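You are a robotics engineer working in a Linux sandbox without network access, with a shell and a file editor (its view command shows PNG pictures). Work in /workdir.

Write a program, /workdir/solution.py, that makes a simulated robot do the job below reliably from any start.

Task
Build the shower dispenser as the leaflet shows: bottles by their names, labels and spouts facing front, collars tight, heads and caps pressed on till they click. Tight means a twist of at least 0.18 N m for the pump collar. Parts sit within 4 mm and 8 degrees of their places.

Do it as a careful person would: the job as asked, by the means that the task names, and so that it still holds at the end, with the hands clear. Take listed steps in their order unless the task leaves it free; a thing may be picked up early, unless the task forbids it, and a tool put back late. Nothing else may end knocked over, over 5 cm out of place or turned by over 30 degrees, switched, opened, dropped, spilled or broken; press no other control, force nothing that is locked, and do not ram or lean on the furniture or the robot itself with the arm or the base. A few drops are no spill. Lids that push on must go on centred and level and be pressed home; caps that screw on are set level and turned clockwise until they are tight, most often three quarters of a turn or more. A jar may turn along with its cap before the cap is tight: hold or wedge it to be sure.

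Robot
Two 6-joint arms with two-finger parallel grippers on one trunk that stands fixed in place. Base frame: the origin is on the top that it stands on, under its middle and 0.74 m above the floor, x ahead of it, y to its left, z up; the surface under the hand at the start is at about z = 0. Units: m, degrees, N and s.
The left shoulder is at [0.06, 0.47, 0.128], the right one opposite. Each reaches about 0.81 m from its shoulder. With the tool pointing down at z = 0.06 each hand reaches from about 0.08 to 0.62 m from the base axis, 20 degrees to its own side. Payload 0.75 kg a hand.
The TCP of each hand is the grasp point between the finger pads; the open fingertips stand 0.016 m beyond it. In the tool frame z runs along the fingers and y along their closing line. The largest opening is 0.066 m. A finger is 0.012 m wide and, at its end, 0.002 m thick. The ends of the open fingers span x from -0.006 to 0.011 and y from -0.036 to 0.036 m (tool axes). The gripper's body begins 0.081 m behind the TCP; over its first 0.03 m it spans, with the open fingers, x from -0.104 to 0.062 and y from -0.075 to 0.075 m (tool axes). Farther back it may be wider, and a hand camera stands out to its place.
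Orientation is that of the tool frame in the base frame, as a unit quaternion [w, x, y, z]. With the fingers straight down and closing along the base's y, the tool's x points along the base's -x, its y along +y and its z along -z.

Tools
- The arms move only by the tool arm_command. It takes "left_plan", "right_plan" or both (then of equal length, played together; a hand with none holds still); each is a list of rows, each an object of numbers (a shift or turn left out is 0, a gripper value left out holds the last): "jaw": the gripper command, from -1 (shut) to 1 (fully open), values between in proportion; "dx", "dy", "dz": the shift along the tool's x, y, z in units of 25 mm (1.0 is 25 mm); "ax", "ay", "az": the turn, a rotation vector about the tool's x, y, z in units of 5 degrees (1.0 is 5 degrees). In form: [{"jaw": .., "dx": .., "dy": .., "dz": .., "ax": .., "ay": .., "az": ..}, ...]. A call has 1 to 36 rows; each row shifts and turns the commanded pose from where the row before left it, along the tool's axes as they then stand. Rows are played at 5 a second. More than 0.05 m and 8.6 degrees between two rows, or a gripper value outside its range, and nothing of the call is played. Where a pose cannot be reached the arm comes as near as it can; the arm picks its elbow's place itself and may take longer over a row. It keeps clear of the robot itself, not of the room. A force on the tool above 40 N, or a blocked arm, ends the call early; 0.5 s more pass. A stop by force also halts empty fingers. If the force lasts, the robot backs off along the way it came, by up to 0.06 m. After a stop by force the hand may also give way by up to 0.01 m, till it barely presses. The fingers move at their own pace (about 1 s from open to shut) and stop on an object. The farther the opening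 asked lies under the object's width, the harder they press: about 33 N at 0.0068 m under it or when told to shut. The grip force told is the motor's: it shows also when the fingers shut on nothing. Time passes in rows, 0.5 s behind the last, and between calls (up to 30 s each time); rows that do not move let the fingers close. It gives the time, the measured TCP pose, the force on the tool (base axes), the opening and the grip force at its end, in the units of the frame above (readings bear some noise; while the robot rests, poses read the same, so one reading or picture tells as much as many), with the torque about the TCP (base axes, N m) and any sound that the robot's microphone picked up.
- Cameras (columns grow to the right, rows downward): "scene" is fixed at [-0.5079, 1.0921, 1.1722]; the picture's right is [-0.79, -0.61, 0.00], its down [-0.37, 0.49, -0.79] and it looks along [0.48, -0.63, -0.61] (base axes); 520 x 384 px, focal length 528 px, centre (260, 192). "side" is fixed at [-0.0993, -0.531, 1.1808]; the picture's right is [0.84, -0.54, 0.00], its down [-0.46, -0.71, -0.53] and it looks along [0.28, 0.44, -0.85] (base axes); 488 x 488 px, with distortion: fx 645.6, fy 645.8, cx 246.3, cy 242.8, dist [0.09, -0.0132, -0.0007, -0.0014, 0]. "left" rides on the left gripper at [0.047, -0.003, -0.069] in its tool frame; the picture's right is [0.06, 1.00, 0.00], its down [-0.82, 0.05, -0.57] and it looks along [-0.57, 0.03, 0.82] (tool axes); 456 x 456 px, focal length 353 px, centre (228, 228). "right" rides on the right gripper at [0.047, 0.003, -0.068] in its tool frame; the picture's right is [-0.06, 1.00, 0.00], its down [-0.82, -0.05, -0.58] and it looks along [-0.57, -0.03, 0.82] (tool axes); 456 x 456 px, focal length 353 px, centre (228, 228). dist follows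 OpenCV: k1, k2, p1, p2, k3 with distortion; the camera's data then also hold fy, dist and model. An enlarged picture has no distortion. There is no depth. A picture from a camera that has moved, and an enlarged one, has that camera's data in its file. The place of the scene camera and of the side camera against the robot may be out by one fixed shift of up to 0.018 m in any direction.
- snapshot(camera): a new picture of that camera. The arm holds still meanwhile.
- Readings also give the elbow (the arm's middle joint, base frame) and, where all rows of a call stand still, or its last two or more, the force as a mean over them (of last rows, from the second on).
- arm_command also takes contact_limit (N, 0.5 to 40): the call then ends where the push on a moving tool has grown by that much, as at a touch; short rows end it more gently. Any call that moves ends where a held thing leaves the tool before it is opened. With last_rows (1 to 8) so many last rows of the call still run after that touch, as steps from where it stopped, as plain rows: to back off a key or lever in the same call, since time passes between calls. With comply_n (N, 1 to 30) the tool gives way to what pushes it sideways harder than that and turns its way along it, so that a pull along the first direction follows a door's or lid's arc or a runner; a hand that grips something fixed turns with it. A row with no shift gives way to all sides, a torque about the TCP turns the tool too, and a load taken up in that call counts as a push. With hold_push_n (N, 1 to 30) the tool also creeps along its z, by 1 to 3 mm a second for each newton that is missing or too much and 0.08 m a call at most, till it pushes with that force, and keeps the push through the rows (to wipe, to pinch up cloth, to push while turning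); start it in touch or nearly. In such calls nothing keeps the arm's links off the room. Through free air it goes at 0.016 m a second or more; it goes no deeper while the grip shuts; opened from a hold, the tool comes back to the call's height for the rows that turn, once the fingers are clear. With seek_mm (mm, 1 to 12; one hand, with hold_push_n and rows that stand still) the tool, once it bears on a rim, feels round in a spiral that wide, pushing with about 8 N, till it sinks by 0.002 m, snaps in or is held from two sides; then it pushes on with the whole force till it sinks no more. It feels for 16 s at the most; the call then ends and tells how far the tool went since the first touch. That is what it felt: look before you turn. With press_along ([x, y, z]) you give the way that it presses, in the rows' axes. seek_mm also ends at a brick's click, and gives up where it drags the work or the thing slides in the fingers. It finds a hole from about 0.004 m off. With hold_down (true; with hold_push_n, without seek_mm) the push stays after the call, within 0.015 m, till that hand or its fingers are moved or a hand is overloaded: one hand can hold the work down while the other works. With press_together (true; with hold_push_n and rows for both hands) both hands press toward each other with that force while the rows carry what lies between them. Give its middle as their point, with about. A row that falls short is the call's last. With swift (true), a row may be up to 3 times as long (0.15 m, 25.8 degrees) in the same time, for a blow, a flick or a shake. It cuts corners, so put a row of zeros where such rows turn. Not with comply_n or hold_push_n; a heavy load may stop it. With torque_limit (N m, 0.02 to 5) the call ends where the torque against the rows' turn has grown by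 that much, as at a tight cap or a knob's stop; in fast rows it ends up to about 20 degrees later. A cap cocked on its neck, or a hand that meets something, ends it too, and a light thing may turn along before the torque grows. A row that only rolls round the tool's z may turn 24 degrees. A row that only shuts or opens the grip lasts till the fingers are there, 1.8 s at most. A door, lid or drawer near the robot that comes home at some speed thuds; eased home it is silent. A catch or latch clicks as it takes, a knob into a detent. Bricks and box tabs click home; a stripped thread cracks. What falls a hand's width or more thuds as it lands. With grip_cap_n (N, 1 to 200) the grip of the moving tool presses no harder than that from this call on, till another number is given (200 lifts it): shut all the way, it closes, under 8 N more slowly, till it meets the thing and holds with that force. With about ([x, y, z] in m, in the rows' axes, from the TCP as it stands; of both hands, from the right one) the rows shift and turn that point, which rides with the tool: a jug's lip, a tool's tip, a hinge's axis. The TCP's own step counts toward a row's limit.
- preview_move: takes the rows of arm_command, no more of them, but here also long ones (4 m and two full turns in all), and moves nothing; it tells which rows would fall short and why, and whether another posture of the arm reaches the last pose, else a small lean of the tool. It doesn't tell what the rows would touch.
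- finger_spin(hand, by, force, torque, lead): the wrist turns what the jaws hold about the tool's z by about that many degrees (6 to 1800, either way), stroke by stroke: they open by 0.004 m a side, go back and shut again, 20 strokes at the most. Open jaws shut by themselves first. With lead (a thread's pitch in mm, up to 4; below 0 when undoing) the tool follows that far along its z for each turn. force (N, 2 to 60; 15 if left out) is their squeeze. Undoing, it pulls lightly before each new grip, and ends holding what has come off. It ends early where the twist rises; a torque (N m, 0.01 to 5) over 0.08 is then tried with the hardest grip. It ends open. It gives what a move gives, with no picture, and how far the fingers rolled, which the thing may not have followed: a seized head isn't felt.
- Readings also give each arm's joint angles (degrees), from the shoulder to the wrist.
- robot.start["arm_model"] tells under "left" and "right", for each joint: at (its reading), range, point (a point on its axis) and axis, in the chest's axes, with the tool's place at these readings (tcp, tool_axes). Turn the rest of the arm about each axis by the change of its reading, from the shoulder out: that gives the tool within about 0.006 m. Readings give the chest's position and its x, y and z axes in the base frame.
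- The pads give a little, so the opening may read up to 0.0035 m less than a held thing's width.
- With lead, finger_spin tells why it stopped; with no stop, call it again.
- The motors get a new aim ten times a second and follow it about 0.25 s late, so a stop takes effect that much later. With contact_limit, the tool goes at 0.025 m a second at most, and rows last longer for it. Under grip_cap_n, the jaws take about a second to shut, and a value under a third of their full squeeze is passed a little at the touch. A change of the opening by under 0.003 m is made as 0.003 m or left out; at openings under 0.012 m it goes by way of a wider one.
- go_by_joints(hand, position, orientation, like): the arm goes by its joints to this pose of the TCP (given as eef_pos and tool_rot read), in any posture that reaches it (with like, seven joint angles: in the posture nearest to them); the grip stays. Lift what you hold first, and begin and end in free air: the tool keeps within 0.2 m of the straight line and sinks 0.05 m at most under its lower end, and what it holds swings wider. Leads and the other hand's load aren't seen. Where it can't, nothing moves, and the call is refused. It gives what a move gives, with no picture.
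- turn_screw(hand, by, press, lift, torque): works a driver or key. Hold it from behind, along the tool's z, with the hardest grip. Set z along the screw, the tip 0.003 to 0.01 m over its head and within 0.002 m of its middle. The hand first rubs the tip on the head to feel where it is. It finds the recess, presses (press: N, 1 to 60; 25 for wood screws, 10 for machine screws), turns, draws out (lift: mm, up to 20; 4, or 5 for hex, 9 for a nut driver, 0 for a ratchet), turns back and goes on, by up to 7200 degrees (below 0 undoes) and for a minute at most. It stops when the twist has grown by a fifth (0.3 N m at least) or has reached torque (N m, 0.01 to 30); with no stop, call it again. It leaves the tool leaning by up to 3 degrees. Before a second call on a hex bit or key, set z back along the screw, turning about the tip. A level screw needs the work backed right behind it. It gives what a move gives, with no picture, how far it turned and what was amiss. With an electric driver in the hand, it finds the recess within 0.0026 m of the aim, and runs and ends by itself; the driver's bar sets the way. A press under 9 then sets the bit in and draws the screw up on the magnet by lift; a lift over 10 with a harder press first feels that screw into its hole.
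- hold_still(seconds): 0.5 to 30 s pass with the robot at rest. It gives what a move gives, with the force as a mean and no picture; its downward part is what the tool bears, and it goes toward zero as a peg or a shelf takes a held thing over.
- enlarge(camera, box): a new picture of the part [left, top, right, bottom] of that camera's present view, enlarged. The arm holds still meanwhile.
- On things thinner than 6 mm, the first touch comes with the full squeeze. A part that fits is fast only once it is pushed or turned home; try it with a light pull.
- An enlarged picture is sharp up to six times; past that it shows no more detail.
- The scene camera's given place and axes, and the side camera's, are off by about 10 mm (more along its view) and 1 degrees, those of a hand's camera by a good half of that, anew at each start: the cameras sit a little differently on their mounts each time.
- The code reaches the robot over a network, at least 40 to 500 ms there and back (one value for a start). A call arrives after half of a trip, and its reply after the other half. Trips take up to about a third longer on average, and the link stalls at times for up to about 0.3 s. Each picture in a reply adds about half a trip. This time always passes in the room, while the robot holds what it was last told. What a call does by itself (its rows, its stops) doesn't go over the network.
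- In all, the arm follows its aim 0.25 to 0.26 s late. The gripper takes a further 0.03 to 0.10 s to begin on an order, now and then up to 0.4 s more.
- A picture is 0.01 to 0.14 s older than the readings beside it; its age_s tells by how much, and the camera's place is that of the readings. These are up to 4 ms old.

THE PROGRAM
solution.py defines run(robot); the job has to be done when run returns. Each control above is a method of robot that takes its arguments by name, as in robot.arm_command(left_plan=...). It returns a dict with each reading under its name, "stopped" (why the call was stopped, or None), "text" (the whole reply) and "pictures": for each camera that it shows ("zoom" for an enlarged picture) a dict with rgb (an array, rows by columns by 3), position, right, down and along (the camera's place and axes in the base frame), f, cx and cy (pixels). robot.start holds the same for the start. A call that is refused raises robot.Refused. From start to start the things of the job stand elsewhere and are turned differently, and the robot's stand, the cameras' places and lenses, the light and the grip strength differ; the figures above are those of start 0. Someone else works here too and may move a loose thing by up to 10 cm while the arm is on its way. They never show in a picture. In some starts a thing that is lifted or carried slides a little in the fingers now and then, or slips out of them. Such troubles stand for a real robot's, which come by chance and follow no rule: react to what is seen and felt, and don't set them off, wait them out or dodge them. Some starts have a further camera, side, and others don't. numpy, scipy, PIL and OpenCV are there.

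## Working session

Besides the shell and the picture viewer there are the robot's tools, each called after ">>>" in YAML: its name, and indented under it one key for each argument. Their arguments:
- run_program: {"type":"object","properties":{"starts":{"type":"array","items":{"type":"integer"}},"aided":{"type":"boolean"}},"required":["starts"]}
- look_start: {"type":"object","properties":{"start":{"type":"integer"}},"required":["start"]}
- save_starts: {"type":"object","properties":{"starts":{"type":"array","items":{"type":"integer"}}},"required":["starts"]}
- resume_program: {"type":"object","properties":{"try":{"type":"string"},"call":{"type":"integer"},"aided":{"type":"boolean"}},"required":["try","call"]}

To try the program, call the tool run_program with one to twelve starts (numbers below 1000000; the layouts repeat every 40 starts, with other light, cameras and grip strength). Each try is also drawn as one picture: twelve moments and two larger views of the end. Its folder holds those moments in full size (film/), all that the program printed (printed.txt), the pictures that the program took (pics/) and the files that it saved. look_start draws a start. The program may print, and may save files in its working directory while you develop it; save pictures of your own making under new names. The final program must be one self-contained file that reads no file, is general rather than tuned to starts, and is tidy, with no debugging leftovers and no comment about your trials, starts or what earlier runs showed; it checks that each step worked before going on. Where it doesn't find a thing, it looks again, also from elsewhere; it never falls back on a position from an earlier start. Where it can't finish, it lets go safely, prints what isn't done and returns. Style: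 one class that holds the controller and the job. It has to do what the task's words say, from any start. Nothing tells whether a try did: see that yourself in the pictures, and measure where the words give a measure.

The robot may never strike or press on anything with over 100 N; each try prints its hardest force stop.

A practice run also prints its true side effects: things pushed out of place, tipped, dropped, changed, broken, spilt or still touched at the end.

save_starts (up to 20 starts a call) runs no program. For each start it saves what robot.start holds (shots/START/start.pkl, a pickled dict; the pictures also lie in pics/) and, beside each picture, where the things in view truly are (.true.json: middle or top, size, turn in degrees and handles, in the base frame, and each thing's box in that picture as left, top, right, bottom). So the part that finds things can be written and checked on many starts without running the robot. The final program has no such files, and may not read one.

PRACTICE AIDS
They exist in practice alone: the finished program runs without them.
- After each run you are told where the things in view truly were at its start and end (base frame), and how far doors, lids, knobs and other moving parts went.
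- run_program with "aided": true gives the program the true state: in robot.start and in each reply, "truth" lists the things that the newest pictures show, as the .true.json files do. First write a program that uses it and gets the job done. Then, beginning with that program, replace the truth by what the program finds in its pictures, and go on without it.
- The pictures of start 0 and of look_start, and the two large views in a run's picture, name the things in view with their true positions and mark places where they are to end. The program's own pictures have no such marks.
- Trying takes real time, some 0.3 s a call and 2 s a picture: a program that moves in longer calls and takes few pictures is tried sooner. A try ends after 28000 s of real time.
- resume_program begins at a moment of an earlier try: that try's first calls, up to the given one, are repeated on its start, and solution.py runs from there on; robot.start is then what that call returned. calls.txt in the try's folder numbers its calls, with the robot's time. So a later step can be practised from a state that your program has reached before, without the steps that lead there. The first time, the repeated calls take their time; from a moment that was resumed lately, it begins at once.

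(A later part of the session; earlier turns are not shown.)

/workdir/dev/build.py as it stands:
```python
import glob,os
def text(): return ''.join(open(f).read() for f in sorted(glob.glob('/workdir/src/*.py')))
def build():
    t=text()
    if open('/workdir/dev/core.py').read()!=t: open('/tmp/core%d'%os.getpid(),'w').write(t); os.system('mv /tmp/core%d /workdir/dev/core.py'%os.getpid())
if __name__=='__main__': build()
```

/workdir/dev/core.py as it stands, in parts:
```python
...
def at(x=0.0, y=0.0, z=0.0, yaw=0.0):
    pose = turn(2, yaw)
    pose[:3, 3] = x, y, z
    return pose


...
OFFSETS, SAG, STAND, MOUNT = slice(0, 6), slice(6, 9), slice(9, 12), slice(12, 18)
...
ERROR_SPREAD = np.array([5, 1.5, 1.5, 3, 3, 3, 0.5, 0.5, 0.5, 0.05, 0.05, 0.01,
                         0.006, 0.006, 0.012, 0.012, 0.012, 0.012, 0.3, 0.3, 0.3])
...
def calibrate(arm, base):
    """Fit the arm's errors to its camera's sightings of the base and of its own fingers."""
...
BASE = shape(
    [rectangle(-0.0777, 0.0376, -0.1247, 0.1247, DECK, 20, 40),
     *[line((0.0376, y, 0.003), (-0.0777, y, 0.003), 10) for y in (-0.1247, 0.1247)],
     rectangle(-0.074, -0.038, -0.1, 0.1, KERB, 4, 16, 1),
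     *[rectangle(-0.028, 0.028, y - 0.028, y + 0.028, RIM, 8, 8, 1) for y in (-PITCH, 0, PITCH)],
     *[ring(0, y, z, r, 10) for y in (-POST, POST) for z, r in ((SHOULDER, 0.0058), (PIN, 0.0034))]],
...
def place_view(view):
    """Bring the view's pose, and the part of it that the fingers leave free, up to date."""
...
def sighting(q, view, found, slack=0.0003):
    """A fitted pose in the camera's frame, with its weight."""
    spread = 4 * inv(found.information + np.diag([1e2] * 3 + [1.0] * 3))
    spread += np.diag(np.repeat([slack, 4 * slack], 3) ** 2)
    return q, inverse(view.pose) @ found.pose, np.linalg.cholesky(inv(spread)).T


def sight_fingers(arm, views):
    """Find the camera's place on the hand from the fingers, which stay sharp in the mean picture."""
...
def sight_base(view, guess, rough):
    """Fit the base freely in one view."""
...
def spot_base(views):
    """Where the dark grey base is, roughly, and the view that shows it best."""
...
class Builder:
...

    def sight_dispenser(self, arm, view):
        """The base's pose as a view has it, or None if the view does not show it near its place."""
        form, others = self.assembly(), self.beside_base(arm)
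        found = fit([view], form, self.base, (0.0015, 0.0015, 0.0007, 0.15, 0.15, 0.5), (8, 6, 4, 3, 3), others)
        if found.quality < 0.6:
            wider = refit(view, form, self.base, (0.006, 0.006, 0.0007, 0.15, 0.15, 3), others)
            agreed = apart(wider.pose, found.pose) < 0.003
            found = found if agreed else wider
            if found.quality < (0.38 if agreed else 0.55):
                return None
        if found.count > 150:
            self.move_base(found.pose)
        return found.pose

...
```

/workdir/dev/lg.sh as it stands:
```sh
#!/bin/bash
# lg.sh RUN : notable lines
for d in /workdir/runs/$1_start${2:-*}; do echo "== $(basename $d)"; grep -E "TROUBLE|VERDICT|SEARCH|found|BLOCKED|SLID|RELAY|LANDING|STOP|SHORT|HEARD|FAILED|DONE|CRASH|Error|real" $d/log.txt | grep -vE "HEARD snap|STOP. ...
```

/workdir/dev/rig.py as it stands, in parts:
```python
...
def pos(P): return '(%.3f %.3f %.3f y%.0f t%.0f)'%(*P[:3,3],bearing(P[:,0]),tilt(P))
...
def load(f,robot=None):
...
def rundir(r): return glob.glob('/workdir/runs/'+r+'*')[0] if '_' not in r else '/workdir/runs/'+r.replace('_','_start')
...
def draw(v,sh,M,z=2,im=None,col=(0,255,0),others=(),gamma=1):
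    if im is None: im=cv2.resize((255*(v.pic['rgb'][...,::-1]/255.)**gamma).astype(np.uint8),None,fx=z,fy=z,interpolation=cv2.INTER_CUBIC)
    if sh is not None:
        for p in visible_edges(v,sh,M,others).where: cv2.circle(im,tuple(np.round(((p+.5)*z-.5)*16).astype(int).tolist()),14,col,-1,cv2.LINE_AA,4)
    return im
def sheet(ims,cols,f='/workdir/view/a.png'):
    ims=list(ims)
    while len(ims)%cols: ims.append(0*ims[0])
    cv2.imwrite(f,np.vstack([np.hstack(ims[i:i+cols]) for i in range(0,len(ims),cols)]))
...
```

>>> run_program:
  starts: [69,44,45,46,47,48,49,50,51,52,53,54]
  aided: true

```text
start 69: the program ran to its end; ended at 2193 s after 1098 calls; force stops 0; side effects: none; picture: runs/042_start69/film.png
truly, at the start (base frame, m): lock bar middle [0.305, 0.366, 0.004], turned -88.0 degrees; drip grid middle [0.2, 0.319, 0.007], turned -81.0 degrees; shampoo dispenser bottle middle [0.405, 0.265, 0.056], turned -83.0 degrees; soap pump middle [0.412, -0.282, 0.074], turned -60.0 degrees; conditioner dispenser bottle middle [0.387, 0.382, 0.056], turned -66.0 degrees; soap pump middle [0.436, -0.326, 0.074], turned -60.0 degrees; shower gel dispenser bottle middle [0.404, 0.189, 0.056], turned -112.0 degrees; soap pump middle [0.461, -0.369, 0.074], turned -60.0 degrees; pump collar middle [0.353, -0.182, 0.008], turned -123.0 degrees; pump head middle [0.09, -0.079, 0.009], turned -72.0 degrees; pump collar middle [0.293, -0.257, 0.008], turned 82.0 degrees; pump head middle [0.177, -0.283, 0.009], turned -78.0 degrees; pump collar middle [0.28, -0.377, 0.008], turned -96.0 degrees; pump head middle [0.12, -0.228, 0.009], turned -92.0 degrees; lock cap middle [0.123, 0.006, 0.008], turned 38.0 degrees; lock cap middle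 [0.184, -0.029, 0.008], turned 98.0 degrees
truly, at the end (base frame, m): lock bar middle [0.3, 0.0, 0.115], turned 90.0 degrees; drip grid middle [0.245, -0.001, 0.029], turned -90.0 degrees; shampoo dispenser bottle middle [0.301, 0.071, 0.078], turned -90.0 degrees; soap pump middle [0.3, 0.071, 0.1], turned -31.0 degrees; conditioner dispenser bottle middle [0.299, 0.0, 0.078], turned -90.0 degrees; soap pump middle [0.299, 0.0, 0.1], turned -32.0 degrees; shower gel dispenser bottle middle [0.299, -0.072, 0.078], turned -90.0 degrees; pump collar middle [0.301, 0.071, 0.131], turned -54.0 degrees; pump head middle [0.286, 0.072, 0.162], turned -90.0 degrees; pump collar middle [0.299, 0.0, 0.131], turned 106.0 degrees; pump head middle [0.284, -0.072, 0.162], turned -90.0 degrees; pump collar middle [0.299, -0.072, 0.131], turned -44.0 degrees; pump head middle [0.285, 0.0, 0.162], turned -91.0 degrees; lock cap middle [0.3, -0.113, 0.127], turned -36.0 degrees; lock cap middle [0.3, 0.113, 0.127], turned 142.0 degrees; pump stand middle [0.436, -0.326, 0.054], turned -60.0 degrees
DONE
15 seen, worst 1.5 mm 4 deg; OK

start 44: the simulator could not run this start; take another

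start 45: the program ran to its end; ended at 2577 s after 1081 calls; force stops 0; side effects: none; picture: runs/042_start45/film.png
truly, at the start (base frame, m): lock bar middle [0.21, 0.441, 0.004], turned -74.0 degrees; drip grid middle [0.134, 0.238, 0.007], turned -166.0 degrees; shampoo dispenser bottle middle [0.548, 0.259, 0.056], turned 73.0 degrees; soap pump middle [0.413, -0.1, 0.074], turned -60.0 degrees; conditioner dispenser bottle middle [0.411, 0.336, 0.056], turned -178.0 degrees; soap pump middle [0.438, -0.144, 0.074], turned -60.0 degrees; shower gel dispenser bottle middle [0.435, 0.19, 0.056], turned -162.0 degrees; soap pump middle [0.462, -0.187, 0.074], turned -60.0 degrees; pump collar middle [0.285, -0.119, 0.008], turned -81.0 degrees; pump head middle [0.179, -0.093, 0.009], turned -67.0 degrees; pump collar middle [0.321, -0.229, 0.008], turned -107.0 degrees; pump head middle [0.18, -0.172, 0.009], turned -60.0 degrees; pump collar middle [0.302, -0.294, 0.008], turned -80.0 degrees; pump head middle [0.15, -0.27, 0.009], turned -97.0 degrees; lock cap middle [0.129, 0.159, 0.008], turned 23.0 degrees; lock cap middle [0.176, 0.043, 0.008], turned 150.0 degrees
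truly, at the end (base frame, m): lock bar middle [0.3, 0.05, 0.115], turned 90.0 degrees; drip grid middle [0.244, 0.05, 0.029], turned 90.0 degrees; shampoo dispenser bottle middle [0.3, 0.121, 0.078], turned -90.0 degrees; soap pump middle [0.299, 0.122, 0.1], turned -59.0 degrees; conditioner dispenser bottle middle [0.3, 0.05, 0.078], turned -92.0 degrees; soap pump middle [0.3, 0.051, 0.1], turned -83.0 degrees; shower gel dispenser bottle middle [0.3, -0.022, 0.078], turned -90.0 degrees; soap pump middle [0.3, -0.023, 0.1], turned -32.0 degrees; pump collar middle [0.3, 0.121, 0.131], turned -131.0 degrees; pump head middle [0.285, 0.122, 0.162], turned -89.0 degrees; pump collar middle [0.3, 0.05, 0.131], turned 22.0 degrees; pump head middle [0.285, 0.051, 0.162], turned -91.0 degrees; pump collar middle [0.3, -0.022, 0.131], turned 119.0 degrees; pump head middle [0.285, -0.023, 0.162], turned -90.0 degrees; lock cap middle [0.3, 0.163, 0.127], turned -82.0 degrees; lock cap middle [0.3, -0.063, 0.127], turned 135.0 degrees
DONE
16 seen, worst 1.1 mm 2 deg; OK

start 46: the program ran to its end; ended at 2337 s after 1177 calls; force stops 0; side effects: none; picture: runs/042_start46/film.png
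truly, at the start (base frame, m): lock bar middle [0.393, 0.443, 0.004], turned 1.0 degrees; drip grid middle [0.153, 0.288, 0.007], turned -25.0 degrees; shampoo dispenser bottle middle [0.334, 0.151, 0.056], turned 90.0 degrees; soap pump middle [0.411, -0.326, 0.074], turned -92.0 degrees; conditioner dispenser bottle middle [0.338, 0.275, 0.056], turned -73.0 degrees; soap pump middle [0.409, -0.375, 0.074], turned -92.0 degrees; shower gel dispenser bottle middle [0.387, 0.041, 0.056], turned -2.0 degrees; soap pump middle [0.408, -0.425, 0.074], turned -92.0 degrees; pump collar middle [0.392, -0.137, 0.008], turned -100.0 degrees; pump head middle [0.187, -0.239, 0.009], turned 117.0 degrees; pump collar middle [0.295, -0.324, 0.008], turned -103.0 degrees; pump head middle [0.173, -0.342, 0.009], turned -83.0 degrees; pump collar middle [0.287, -0.414, 0.008], turned 100.0 degrees; pump head middle [0.098, -0.347, 0.009], turned -50.0 degrees; lock cap middle [0.18, -0.082, 0.008], turned -128.0 degrees; lock cap middle [0.134, -0.182, 0.008], turned 30.0 degrees
truly, at the end (base frame, m): lock bar middle [0.3, -0.051, 0.115], turned -91.0 degrees; drip grid middle [0.244, -0.05, 0.029], turned 90.0 degrees; shampoo dispenser bottle middle [0.301, 0.022, 0.078], turned -90.0 degrees; soap pump middle [0.301, 0.022, 0.1], turned -62.0 degrees; conditioner dispenser bottle middle [0.3, -0.05, 0.078], turned -92.0 degrees; soap pump middle [0.3, -0.049, 0.1], turned -81.0 degrees; shower gel dispenser bottle middle [0.3, -0.123, 0.078], turned -91.0 degrees; soap pump middle [0.3, -0.123, 0.1], turned 60.0 degrees; pump collar middle [0.301, 0.022, 0.131], turned -168.0 degrees; pump head middle [0.286, 0.022, 0.162], turned -90.0 degrees; pump collar middle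 [0.3, -0.05, 0.131], turned 39.0 degrees; pump head middle [0.285, -0.049, 0.162], turned -90.0 degrees; pump collar middle [0.3, -0.123, 0.131], turned 133.0 degrees; pump head middle [0.285, -0.123, 0.162], turned -91.0 degrees; lock cap middle [0.3, 0.063, 0.127], turned -116.0 degrees; lock cap middle [0.3, -0.163, 0.127], turned -137.0 degrees
Trying again: the drip grid slipped out of the fingers
DONE
16 seen, worst 2.2 mm 4 deg; OK

start 47: the program ran to its end; ended at 2991 s after 1317 calls; force stops 0; side effects: none; picture: runs/042_start47/film.png
truly, at the start (base frame, m): lock bar middle [0.194, 0.254, 0.004], turned -62.0 degrees; drip grid middle [0.11, 0.084, 0.007], turned 4.0 degrees; shampoo dispenser bottle middle [0.484, 0.205, 0.056], turned -107.0 degrees; soap pump middle [0.416, -0.199, 0.074], turned -59.0 degrees; conditioner dispenser bottle middle [0.377, 0.426, 0.056], turned -139.0 degrees; soap pump middle [0.442, -0.242, 0.074], turned -59.0 degrees; shower gel dispenser bottle middle [0.467, -0.038, 0.056], turned 56.0 degrees; soap pump middle [0.468, -0.285, 0.074], turned -59.0 degrees; pump collar middle [0.297, -0.224, 0.008], turned -108.0 degrees; pump head middle [0.143, -0.2, 0.009], turned 125.0 degrees; pump collar middle [0.299, -0.284, 0.008], turned -91.0 degrees; pump head middle [0.216, -0.226, 0.009], turned -84.0 degrees; pump collar middle [0.318, -0.394, 0.008], turned -82.0 degrees; pump head middle [0.097, -0.339, 0.009], turned -95.0 degrees; lock cap middle [0.097, -0.014, 0.008], turned 131.0 degrees; lock cap middle [0.184, -0.081, 0.008], turned 33.0 degrees
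truly, at the end (base frame, m): lock bar middle [0.299, -0.05, 0.115], turned 90.0 degrees; drip grid middle [0.244, -0.05, 0.029], turned -90.0 degrees; shampoo dispenser bottle middle [0.3, 0.022, 0.078], turned -90.0 degrees; soap pump middle [0.301, 0.022, 0.1], turned -39.0 degrees; conditioner dispenser bottle middle [0.299, -0.051, 0.078], turned -92.0 degrees; soap pump middle [0.299, -0.051, 0.1], turned -34.0 degrees; shower gel dispenser bottle middle [0.3, -0.122, 0.078], turned -92.0 degrees; soap pump middle [0.3, -0.122, 0.1], turned -34.0 degrees; pump collar middle [0.3, 0.022, 0.131], turned -100.0 degrees; pump head middle [0.284, -0.051, 0.162], turned -90.0 degrees; pump collar middle [0.299, -0.051, 0.131], turned 20.0 degrees; pump head middle [0.286, 0.022, 0.162], turned -90.0 degrees; pump collar middle [0.3, -0.122, 0.131], turned 69.0 degrees; pump head middle [0.285, -0.122, 0.162], turned -90.0 degrees; lock cap middle [0.3, -0.163, 0.127], turned 179.0 degrees; lock cap middle [0.3, 0.063, 0.127], turned 141.0 degrees
DONE
16 seen, worst 2.0 mm 2 deg; OK

start 48: the simulator could not run this start; take another

start 49: the simulator could not run this start; take another

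start 50: the simulator could not run this start; take another

start 51: the program ran to its end; ended at 2161 s after 1112 calls; force stops 0; side effects: none; picture: runs/042_start51/film.png
truly, at the start (base frame, m): lock bar middle [0.186, 0.247, 0.004], turned -84.0 degrees; drip grid middle [-0.011, 0.256, 0.007], turned -55.0 degrees; shampoo dispenser bottle middle [0.287, 0.253, 0.056], turned -11.0 degrees; soap pump middle [0.333, -0.243, 0.074], turned -91.0 degrees; conditioner dispenser bottle middle [0.399, 0.367, 0.056], turned 46.0 degrees; soap pump middle [0.332, -0.293, 0.074], turned -91.0 degrees; shower gel dispenser bottle middle [0.327, -0.013, 0.056], turned 171.0 degrees; soap pump middle [0.331, -0.343, 0.074], turned -91.0 degrees; pump collar middle [0.243, -0.262, 0.008], turned -99.0 degrees; pump head middle [0.164, -0.254, 0.009], turned 25.0 degrees; pump collar middle [0.199, -0.328, 0.008], turned -113.0 degrees; pump head middle [0.029, -0.231, 0.009], turned 43.0 degrees; pump collar middle [0.241, -0.388, 0.008], turned -64.0 degrees; pump head middle [0.081, -0.324, 0.009], turned -117.0 degrees; lock cap middle [0.083, 0.014, 0.008], turned 19.0 degrees; lock cap middle [0.062, -0.102, 0.008], turned 4.0 degrees
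truly, at the end (base frame, m): lock bar middle [0.2, -0.049, 0.115], turned -90.0 degrees; drip grid middle [0.144, -0.049, 0.029], turned -90.0 degrees; shampoo dispenser bottle middle [0.201, 0.023, 0.078], turned -90.0 degrees; soap pump middle [0.2, 0.022, 0.1], turned -54.0 degrees; conditioner dispenser bottle middle [0.2, -0.05, 0.078], turned -93.0 degrees; soap pump middle [0.2, -0.05, 0.1], turned 42.0 degrees; shower gel dispenser bottle middle [0.2, -0.123, 0.078], turned -90.0 degrees; soap pump middle [0.2, -0.122, 0.1], turned 46.0 degrees; pump collar middle [0.201, 0.023, 0.131], turned -32.0 degrees; pump head middle [0.186, 0.022, 0.162], turned -91.0 degrees; pump collar middle [0.2, -0.05, 0.131], turned -78.0 degrees; pump head middle [0.186, -0.05, 0.162], turned -91.0 degrees; pump collar middle [0.2, -0.123, 0.131], turned 38.0 degrees; pump head middle [0.185, -0.122, 0.162], turned -90.0 degrees; lock cap middle [0.2, 0.063, 0.127], turned -11.0 degrees; lock cap middle [0.2, -0.163, 0.127], turned 4.0 degrees
DONE
16 seen, worst 2.0 mm 3 deg; OK

start 52: the simulator could not run this start; take another

start 53: the simulator could not run this start; take another

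start 54: the program ran to its end; ended at 2655 s after 1129 calls; force stops 0; side effects: none; picture: runs/042_start54/film.png
truly, at the start (base frame, m): lock bar middle [0.024, 0.223, 0.004], turned 9.0 degrees; drip grid middle [0.337, 0.093, 0.007], turned 91.0 degrees; shampoo dispenser bottle middle [0.248, 0.231, 0.056], turned -103.0 degrees; soap pump middle [0.403, -0.232, 0.074], turned -101.0 degrees; conditioner dispenser bottle middle [0.33, 0.354, 0.056], turned -97.0 degrees; soap pump middle [0.393, -0.281, 0.074], turned -101.0 degrees; shower gel dispenser bottle middle [0.342, 0.245, 0.056], turned 92.0 degrees; soap pump middle [0.384, -0.33, 0.074], turned -101.0 degrees; pump collar middle [0.361, -0.123, 0.008], turned -120.0 degrees; pump head middle [0.209, -0.158, 0.009], turned -66.0 degrees; pump collar middle [0.252, -0.23, 0.008], turned -97.0 degrees; pump head middle [0.104, -0.158, 0.009], turned -86.0 degrees; pump collar middle [0.3, -0.304, 0.008], turned -66.0 degrees; pump head middle [0.168, -0.234, 0.009], turned -73.0 degrees; lock cap middle [0.131, 0.03, 0.008], turned -127.0 degrees; lock cap middle [0.115, -0.03, 0.008], turned 60.0 degrees
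truly, at the end (base frame, m): lock bar middle [0.25, 0.05, 0.115], turned 90.0 degrees; drip grid middle [0.194, 0.05, 0.029], turned 90.0 degrees; shampoo dispenser bottle middle [0.25, 0.122, 0.078], turned -92.0 degrees; soap pump middle [0.25, 0.122, 0.1], turned -168.0 degrees; conditioner dispenser bottle middle [0.251, 0.051, 0.078], turned -90.0 degrees; soap pump middle [0.251, 0.05, 0.1], turned -64.0 degrees; shower gel dispenser bottle middle [0.251, -0.023, 0.078], turned -90.0 degrees; soap pump middle [0.251, -0.022, 0.1], turned -61.0 degrees; pump collar middle [0.25, 0.122, 0.131], turned 37.0 degrees; pump head middle [0.235, 0.122, 0.162], turned -90.0 degrees; pump collar middle [0.251, 0.051, 0.131], turned -90.0 degrees; pump head middle [0.236, 0.05, 0.162], turned -91.0 degrees; pump collar middle [0.251, -0.023, 0.131], turned 3.0 degrees; pump head middle [0.236, -0.022, 0.162], turned -90.0 degrees; lock cap middle [0.25, 0.163, 0.127], turned -173.0 degrees; lock cap middle [0.25, -0.063, 0.127], turned 91.0 degrees
DONE
16 seen, worst 1.5 mm 2 deg; OK
```

```bash
cd /workdir; df -h . /tmp | cat; free -m; du -sh runs; ls -d runs/042*; for s in 44 48 49 50 52 53; do ls runs/042_start$s 2>/dev/null | tr '\n' ' '; tail -2 runs/042_start$s/log.txt 2>/dev/null; done; ps aux --sort=-rss | head -5 | cut -c1-150; cd dev; N=12 ./lg.sh 042
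```

```text
Filesystem      Size  Used Avail Use% Mounted on
/dev/vda        252G  7.9G   74G  10% /
/dev/vda        252G  7.9G   74G  10% /
               total        used        free      shared  buff/cache   available
Mem:            3984         364        3500          13         362        3620
Swap:              0           0           0
5.9G	runs
runs/042_start44
runs/042_start45
runs/042_start46
runs/042_start47
runs/042_start48
runs/042_start49
runs/042_start50
runs/042_start51
runs/042_start52
runs/042_start53
runs/042_start54
runs/042_start69
115.ck 152.ck 193.ck 233.ck 277.ck 336.ck 515.ck 631.ck 684.ck 737.ck 78.ck 788.ck cal.ck log.txt pics printed.txt solution.py #788  SEARCH pump collar
#833  found (0.568 0.659 0.001 y-0 t0)
110.ck 148.ck 186.ck 228.ck 274.ck 335.ck 378.ck 432.ck 482.ck 533.ck 653.ck 76.ck cal.ck log.txt pics printed.txt solution.py #657  plan right 270 20 0.60 [ 46  12 120 -23  35  66] 
#660    still_there examine [ 2.2 -0.5 -0.2  0.   0.   0. ] q0.62 n48 c0.99
113.ck 154.ck 191.ck 232.ck 273.ck 326.ck 365.ck 421.ck 474.ck 526.ck 645.ck 76.ck cal.ck log.txt pics printed.txt solution.py #706    revisit refit [-0.5  0.5  1.   0.5  0.  -0. ] q0.80 n37 
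#706    contrast 0.96
117.ck 159.ck 198.ck 241.ck 286.ck 345.ck 405.ck 464.ck 516.ck 570.ck 697.ck 80.ck cal.ck log.txt pics printed.txt solution.py #748    revisit refit [-0.7 -0.7  1.  -0.3  0.1 -0. ] q0.64 n35 
#748    contrast 0.98
117.ck 159.ck 213.ck 257.ck 306.ck 362.ck 398.ck 453.ck 504.ck 554.ck 559.ck 684.ck 80.ck cal.ck log.txt pics printed.txt solution.py #729    revisit refit [-0.4  0.8 -0.1  0.  -0.   0. ] q0.91 n36 
#729    contrast 0.99
117.ck 158.ck 195.ck 239.ck 295.ck 348.ck 407.ck 466.ck 517.ck 567.ck 694.ck 80.ck cal.ck log.txt pics printed.txt solution.py #738    revisit refit [-0.2 -0.2  0.5 -0.5 -0.1 -0. ] q0.88 n38 
#738    contrast 0.98
USER       PID %CPU %MEM    VSZ   RSS TTY      STAT START   TIME COMMAND
root         1  0.3  0.3  66228 14220 ?        S<Ll  2026   4:35 /process_api --firecracker-init --addr 0.0.0.0:2024 --max-ws-buffer-size 32768 --bloc
agent    12343  0.0  0.1   7112  4200 ?        R    08:07   0:00 ps aux --sort=-rss
agent    12316  0.0  0.0   6352  3436 ?        S    08:07   0:00 bash /dev/fd/3
== 042_start44
#366    lower [ 0.  -0.1 14.3] -> [-0.3  0.5 11.6  0.3 -0.2  0.1] BLOCKED
#375    lower [-0.2  0.2 14.9] -> [ 0.6  0.3 11.2  0.6 -0.3 -0.2] BLOCKED
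#383    lower [-0.4  0.2 14.4] -> [-0.1  0.2 11.7  0.4 -0.3  0.2] BLOCKED
#395    lower [ 0.1 -0.  16.3] -> [-0.1  1.  11.1  0.7 -0.3 -0.2] BLOCKED
#403    lower [ 0.1  0.5 15.1] -> [ 0.3  0.1 10.8  0.5 -0.2  0. ] BLOCKED
#412    lower [ 0.3  0.3 14.5] -> [-0.3  0.1 11.2  0.1  0.1 -0.1] BLOCKED
#425    lower [-0.1 -0.  15.1] -> [ 0.5  0.2 12.1  0.7 -0.3 -0.1] BLOCKED
#433    lower [-0.1 -0.3 14.3] -> [ 1.   0.4 11.9  0.5 -0.2 -0. ] BLOCKED
#444    lower [-0.3 -0.4 14.8] -> [ 0.4  0.1 12.3  0.5 -0.2  0. ] BLOCKED
#444  TROUBLE the lock cap does not go into its seat
#447    LANDING (0.140 -0.320 0.000 y0 t0)
#525  plan right 165 20 1.25 [41 13 95  1 53 -5] RELAY (0.249 0.031 0.037 y0 t0)
== 042_start45
#208    grip [ 0.6 -0.3 10.4  0.1 -0.9 -0.3] q0.84 w0.0449 SLID
#1080 DONE
#1081 VERDICT 16 seen, worst 1.1 mm 2 deg; OK
#1081 real 7075 cpu 416
== 042_start46
#91   HEARD thud arm_command
#91   STOP stopped in row 7 (left hand): the held thing left the tool; the commanded pose is now the measured one
#91  TROUBLE the drip grid slipped out of the fingers
#93  SEARCH drip grid
#99  found (0.152 0.280 -0.000 y58 t0)
#141  plan left 0 0 0.22 [-52  42  55   0  85 124] RELAY (0.140 -0.000 0.000 y-45 t0)
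#1176 DONE
#1177 VERDICT 16 seen, worst 2.2 mm 4 deg; OK
#1177 real 6808 cpu 440
== 042_start47
#849    lower [ 0.1  0.  38.4] -> [ 0.6  1.2 14.3  0.3 -0.4  0. ] BLOCKED
#1231  plan right 300 -30 1.26 [ 49  -1 145  16  66  14] RELAY (0.140 -0.040 0.000 y45 t0)
#1316 DONE
#1317 VERDICT 16 seen, worst 2.0 mm 2 deg; OK
#1317 real 7400 cpu 447
== 042_start48
== 042_start49
#679    lower [ 0.2 -0.3 38.8] -> [ 0.5  1.8 16.6  0.7 -0.1 -0.3] BLOCKED
== 042_start50
#97    grip [ 1.   0.1  3.2  0.  -0.1 -0.2] q0.92 w0.0250 SLID
== 042_start51
#1111 DONE
#1112 VERDICT 16 seen, worst 2.0 mm 3 deg; OK
#1112 real 6875 cpu 492
== 042_start52
#192    lower [-0.3 -0.2 17.8] -> [ 0.3 -0.4 10.6 -0.3  0.2  0.2] BLOCKED
#559  SEARCH pump collar
#565  found (0.270 -0.217 -0.000 y-0 t0)
== 042_start53
#273    lower [-0.4 -0.  28.6] -> [-0.4 -0.1 18.5 -0.4 -0.1 -0.2] BLOCKED
== 042_start54
#911  plan right 90 -10 0.20 [  68    9  124  -13   40 -128] RELAY (0.100 -0.000 0.000 y135 t0)
#1128 DONE
#1129 VERDICT 16 seen, worst 1.5 mm 2 deg; OK
#1129 real 7155 cpu 435
== 042_start69
#270    lower [ 0.1 -0.3 29.2] -> [ 0.9 -0.1 18.4 -0.4 -0.1 -0.2] BLOCKED
#1097 DONE
#1098 VERDICT 15 seen, worst 1.5 mm 4 deg; OK
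#1098 real 6667 cpu 448
```

```bash
cd /workdir; ls runs/042_start44/pics | wc -l; ls runs/042_start44/pics | grep png | sed -n '70,76p;140,175p' | tr '\n' ' '
```

```text
314
313_left.png 319_left.png 324_left.png 326_left.png 332_left.png 337_left.png 341_left.png 853_left.png 855_left.png 857_left.png 859_left.png 861_left.png 863_left.png 865_left.png 867_left.png 869_left.png 873_right.png 875_right.png 877_right.png 879_right.png 881_right.png 883_right.png 885_right.png 887_right.png 890_right.png 
```

```bash
cd /workdir && ls runs/042_start44/pics | grep png | sed 's/.png//; s/_left/l/; s/_right/r/' | sed -n '76,142p' | tr '\n' ' '; cat runs/042_start44/pics/853_left.json | tr -d ' \n' | cut -c1-400
```

```text
341l 356l 359l 383r 385r 392r 397r 401r 409r 419r 427r 431r 439r 448r 457r 461r 471r 479r 491r 494r 508r 510r 515r 520r 523r 526r 541r 544r 575r 577r 585r 589r 593r 627r 634l 636l 642l 646l 650l 682l 689r 691r 696r 700r 704r 736r 742r 744r 749r 753r 757r 791r 798l 800l 805l 809l 813l 834l 837l 839l 842l 847l 849l 851l 853l 855l 857l {"position":[0.2043,0.5206,0.3677],"right":[-0.3998,0.9165,0.0084],"down":[0.7486,0.3212,0.58],"along":[0.529,0.2382,-0.8146],"f":353.2,"cx":228.0,"cy":228.0,"age_s":0.032}
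```

```bash
cd /workdir/dev && cat > pv.py <<'E'
"""pv.py RUN_S cols n ... : raw pictures by number"""
from rig import *
ims=[]
for n in sys.argv[3:]:
    im=cv2.resize(cv2.imread(glob.glob(rundir(sys.argv[1])+'/pics/%03d_*.png'%int(n))[0]),(420,420)); cv2.putText(im,n,(4,14),0,.5,(0,0,255),1); ims.append(im)
sheet(ims,int(sys.argv[2]))
E
python3 pv.py 042_44 3 397 401 809 834 837 842; head -1 ../runs/042_start44/log.txt; grep -E "sight_disp|plan" ../runs/042_start44/log.txt | tr -s ' ' | cut -c1-75 | sed 's/sight_dispenser//' | paste - -
```

```text
#68 base (0.249 0.103 0.000 y0 t0) [ 0.4 13.2  2.2  6.   1.4  0.8] [0.9 0.4 0.3 0.6 0.4 0.5 0.5 0.3 1.2 0.4]
#80 plan left 0 0 0.03 [-106 -7 141 1 45 57] 	#99  fit [ 2. -4.5 -1.7 -0.2 -0. 0.1] q0.83 n73 
#115  fit [ 2.1 -6. -2. 0.1 0.2 0.1] q0.91 n139 	#117 plan left 180 0 0.01 [-47 17 97 1 65 -12] 
#134  fit [ 2.8 -3.3 -0.5 0. -0. 0. ] q0.77 n106 	#152  fit [ 1.8 -3.3 -1.9 0.1 -0.1 0.6] q0.84 n118 
#154 plan left 180 0 0.01 [ -5 -6 126 1 59 113] 	#171  fit [ 2.9 -2.7 -0.7 0.1 -0.1 0.2] q0.74 n129 
#193  fit [ 1.8 -4.5 -2.3 0. 0.2 0.3] q0.81 n322 	#195 plan left 180 0 0.01 [-23 -2 122 1 59 81] 
#212  fit [ 0.4 0.8 -0.8 -0. -0.1 -0.2] q0.86 n189 	#231  fit [-0.7 -1.2 -0.9 0. 0.5 -0.1] q0.74 n523 
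#235 plan left 0 0 0.18 [-26 -9 145 1 43 67] 	#252  fit [ 0.6 1. -2. 0.1 0.2 0.2] q0.65 n158 
#277  fit [-0.1 -0.6 -1.4 -0.1 0.4 -0.3] q0.80 n306 	#279 plan left 60 0 0.01 [-87 11 119 1 50 124] 
#284 plan left 180 -10 0.12 [-87 19 107 2 64 4] 	#300  fit [-1.4 -0.6 -0.1 -0.2 0.1 -0. ] q0.76 n220 
#317  fit [ 0.7 0.7 -0.2 -0.1 0.3 0.4] q0.82 n285 	#320  fit [-0.3 -0.1 -1.1 -0.1 0. -0.3] q0.77 n137 
#340 plan right 330 0 0.01 [ 79 21 104 -2 56 23] 	#357  fit [-1.8 -2.1 -0.3 -0.1 -0. 0. ] q0.65 n333 
#386  fit [-0.1 -0.5 0. -0.1 0.1 -0. ] q0.61 n319 	#415  fit [-0. 0.4 -0.5 0.1 -0.2 -0.3] q0.61 n320 
#460 plan right 330 -10 0.35 [ 63 -10 147 -2 54 6] 	#477  fit [ 1.2 2.9 -0.2 -0. 0.1 -0.1] q0.37 n191 
#477  refit [0.9 7.3 0.5 0. 0. 0.3] q0.66 n179 	#495  fit [-1.4 0.2 -0.3 -0. 0.3 0.4] q0.76 n119 
#498  fit [-0.6 -0.3 1.5 -0. -0.1 0.1] q0.71 n175 	#525 plan right 165 20 1.25 [41 13 95 1 53 -5] RELAY (0.249 0.031 0.037 y0 
#542  fit [-0.2 0.2 0.3 -0.1 0.2 -0.1] q0.92 n341 	#578  fit [ 0. 0.1 0. -0.1 0.3 -0.1] q0.80 n601 
#582 plan left 195 10 0.54 [-67 17 81 -1 71 10] 	#597  fit [ 2. -4.6 0.4 0.1 0.2 -0.1] q0.79 n386 
#631  fit [ 0.4 0. 0.1 -0. 0.2 0.2] q0.75 n563 	#635 plan right 165 30 1.86 [ 37 0 115 8 37 -14] 
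#650  fit [-3.2 3.7 0.1 0. -0.2 -0.7] q0.69 n185 	#684  fit [ 1.1 1.2 -0.1 0. 0.1 0.8] q0.69 n360 
#686 plan right 150 20 1.27 [ 37 -3 116 -4 48 9] 	#701  fit [-0.6 -0.2 -0.2 -0. 0. -0.3] q0.87 n342 
#737  fit [ 0.1 0.4 -0.5 -0. 0.1 -0. ] q0.72 n642 	#741 plan left 210 10 0.49 [-64 49 52 2 68 -3] 
#756  fit [ 3.4 2.7 2.3 0. -0.2 0.3] q0.63 n442 	#779  fit [-0.4 0.4 2.3 0.3 0. -0.2] q0.62 n679 
#782  fit [-1.1 -0.8 1.1 -0.2 0.2 0.3] q0.45 n292 	#782  refit [ -2.6 -10. -0.4 -0. 0.3 -0.7] q0.56 n267 
#786  fit [-1. 0.1 -0.1 0.2 0.1 -0.6] q0.63 n297 	
```

View /workdir/view/a.png

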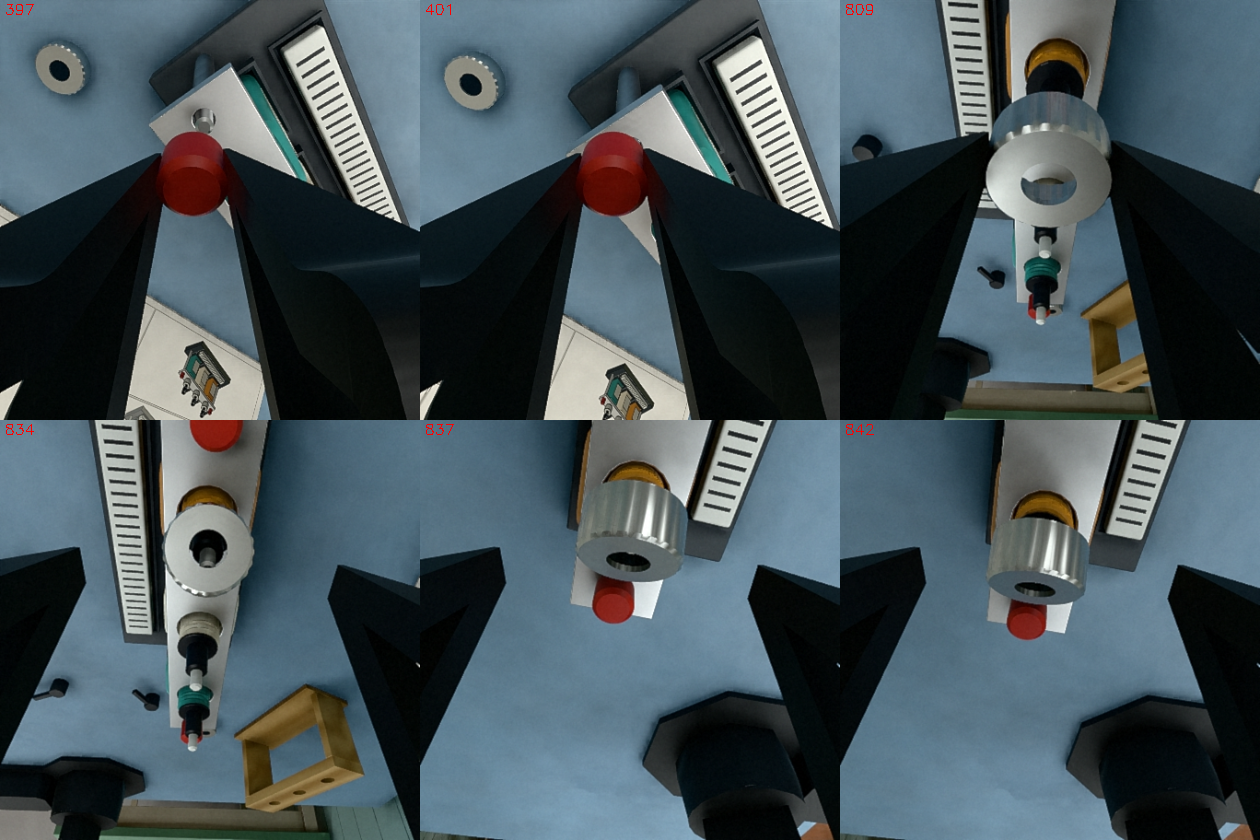

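```bash
cd /workdir/dev
cat > c1.py <<'E'
from rig import *
j=load(rundir(sys.argv[1])+'/cal.ck'); arm=j.arms[0]; V=[v for v in j.views if v.arm is arm]; print([v.n for v in V]); views,close=V[:6],V[6:-3]
print(arm.error); arm.error=0*ERROR_SPREAD; arm.sightings=[sight_fingers(arm,views)]; base=np.eye(4); calibrate(arm,base); print(arm.error[MOUNT])
guess,view=spot_base([place_view(v) for v in views[-2:]]); base=guess; [place_view(v) for v in close]; ims=[]
for rough,batch in ((True,[view]+close),(False,views+close)):
    G=[spot_base([v])[0] if rough else base for v in batch]; fits=[sight_base(v,g,rough) for v,g in zip(batch,G)]
    for v,f,g in zip(batch,fits,G):
        print(v.n,pos(g),pos(f.pose),'q%.2f n%d'%(f.quality,f.count))
        if rough: ims.append(draw(v,BASE,f.pose,.75,draw(v,BASE,g,.75,col=(0,0,255))))
    arm.sightings[1:]=[sighting(v.q,v,f) for v,f in zip(batch,fits) if f.quality>.55 and f.count>130]
    calibrate(arm,base); base=at(*-arm.error[STAND][:2])@base; print(calibrate(arm,base).round(1)); [place_view(v) for v in V]
sheet(ims,4)
E
python3 c1.py 042_44
```

```text
[6, 8, 10, 12, 14, 16, 18, 20, 22, 24, 26, 28, 30, 32, 34]
[ 1.2472  0.5222 -0.6132 -1.1799  0.693  -0.2746  0.3535 -0.0317  0.3103 -0.0023 -0.0011  0.0007  0.0008  0.002   0.0088  0.0039  0.001  -0.0106 -0.1103  0.1712  0.1941]
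[ 0.0009  0.0017  0.0088  0.0021  0.0012 -0.0105]
16 (0.468 0.346 0.000 y0 t0) (0.434 0.310 0.036 y-2 t2) q0.25 n37
18 (0.300 0.178 0.000 y0 t0) (0.283 0.194 0.021 y8 t2) q0.30 n32
20 (0.224 0.270 0.000 y0 t0) (0.247 0.252 0.015 y-4 t3) q0.63 n33
22 (0.468 0.130 0.000 y0 t0) (0.491 0.114 0.011 y8 t2) q0.51 n100
24 (0.216 0.302 0.000 y0 t0) (0.226 0.321 0.021 y-11 t13) q0.59 n101
26 (0.248 0.126 0.000 y0 t0) (0.245 0.107 -0.009 y-1 t1) q0.81 n239
28 (0.120 0.266 0.000 y0 t0) (0.150 0.280 0.016 y0 t1) q0.35 n52
[0.3 0.1]
6 (0.295 0.154 0.000 y0 t0) (0.295 0.154 0.000 y0 t0) q0.00 n0
8 (0.295 0.154 0.000 y0 t0) (0.295 0.156 0.008 y-0 t2) q0.72 n33
10 (0.295 0.154 0.000 y0 t0) (0.296 0.155 0.002 y0 t3) q0.57 n379
12 (0.295 0.154 0.000 y0 t0) (0.294 0.154 -0.002 y2 t5) q0.81 n65
14 (0.295 0.154 0.000 y0 t0) (0.297 0.152 0.002 y-0 t1) q0.66 n197
16 (0.295 0.154 0.000 y0 t0) (0.300 0.154 0.001 y-0 t2) q0.58 n354
18 (0.295 0.154 0.000 y0 t0) (0.295 0.154 0.000 y0 t0) q0.00 n0
20 (0.295 0.154 0.000 y0 t0) (0.295 0.154 0.000 y0 t0) q0.00 n0
22 (0.295 0.154 0.000 y0 t0) (0.295 0.154 0.000 y0 t0) q0.00 n0
24 (0.295 0.154 0.000 y0 t0) (0.296 0.153 0.002 y-0 t0) q1.00 n8
26 (0.295 0.154 0.000 y0 t0) (0.294 0.154 -0.000 y0 t0) q0.81 n239
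28 (0.295 0.154 0.000 y0 t0) (0.296 0.155 -0.002 y0 t1) q0.83 n199
[ 0.4 12.7  2.4  5.5  1.3  0.7]
```

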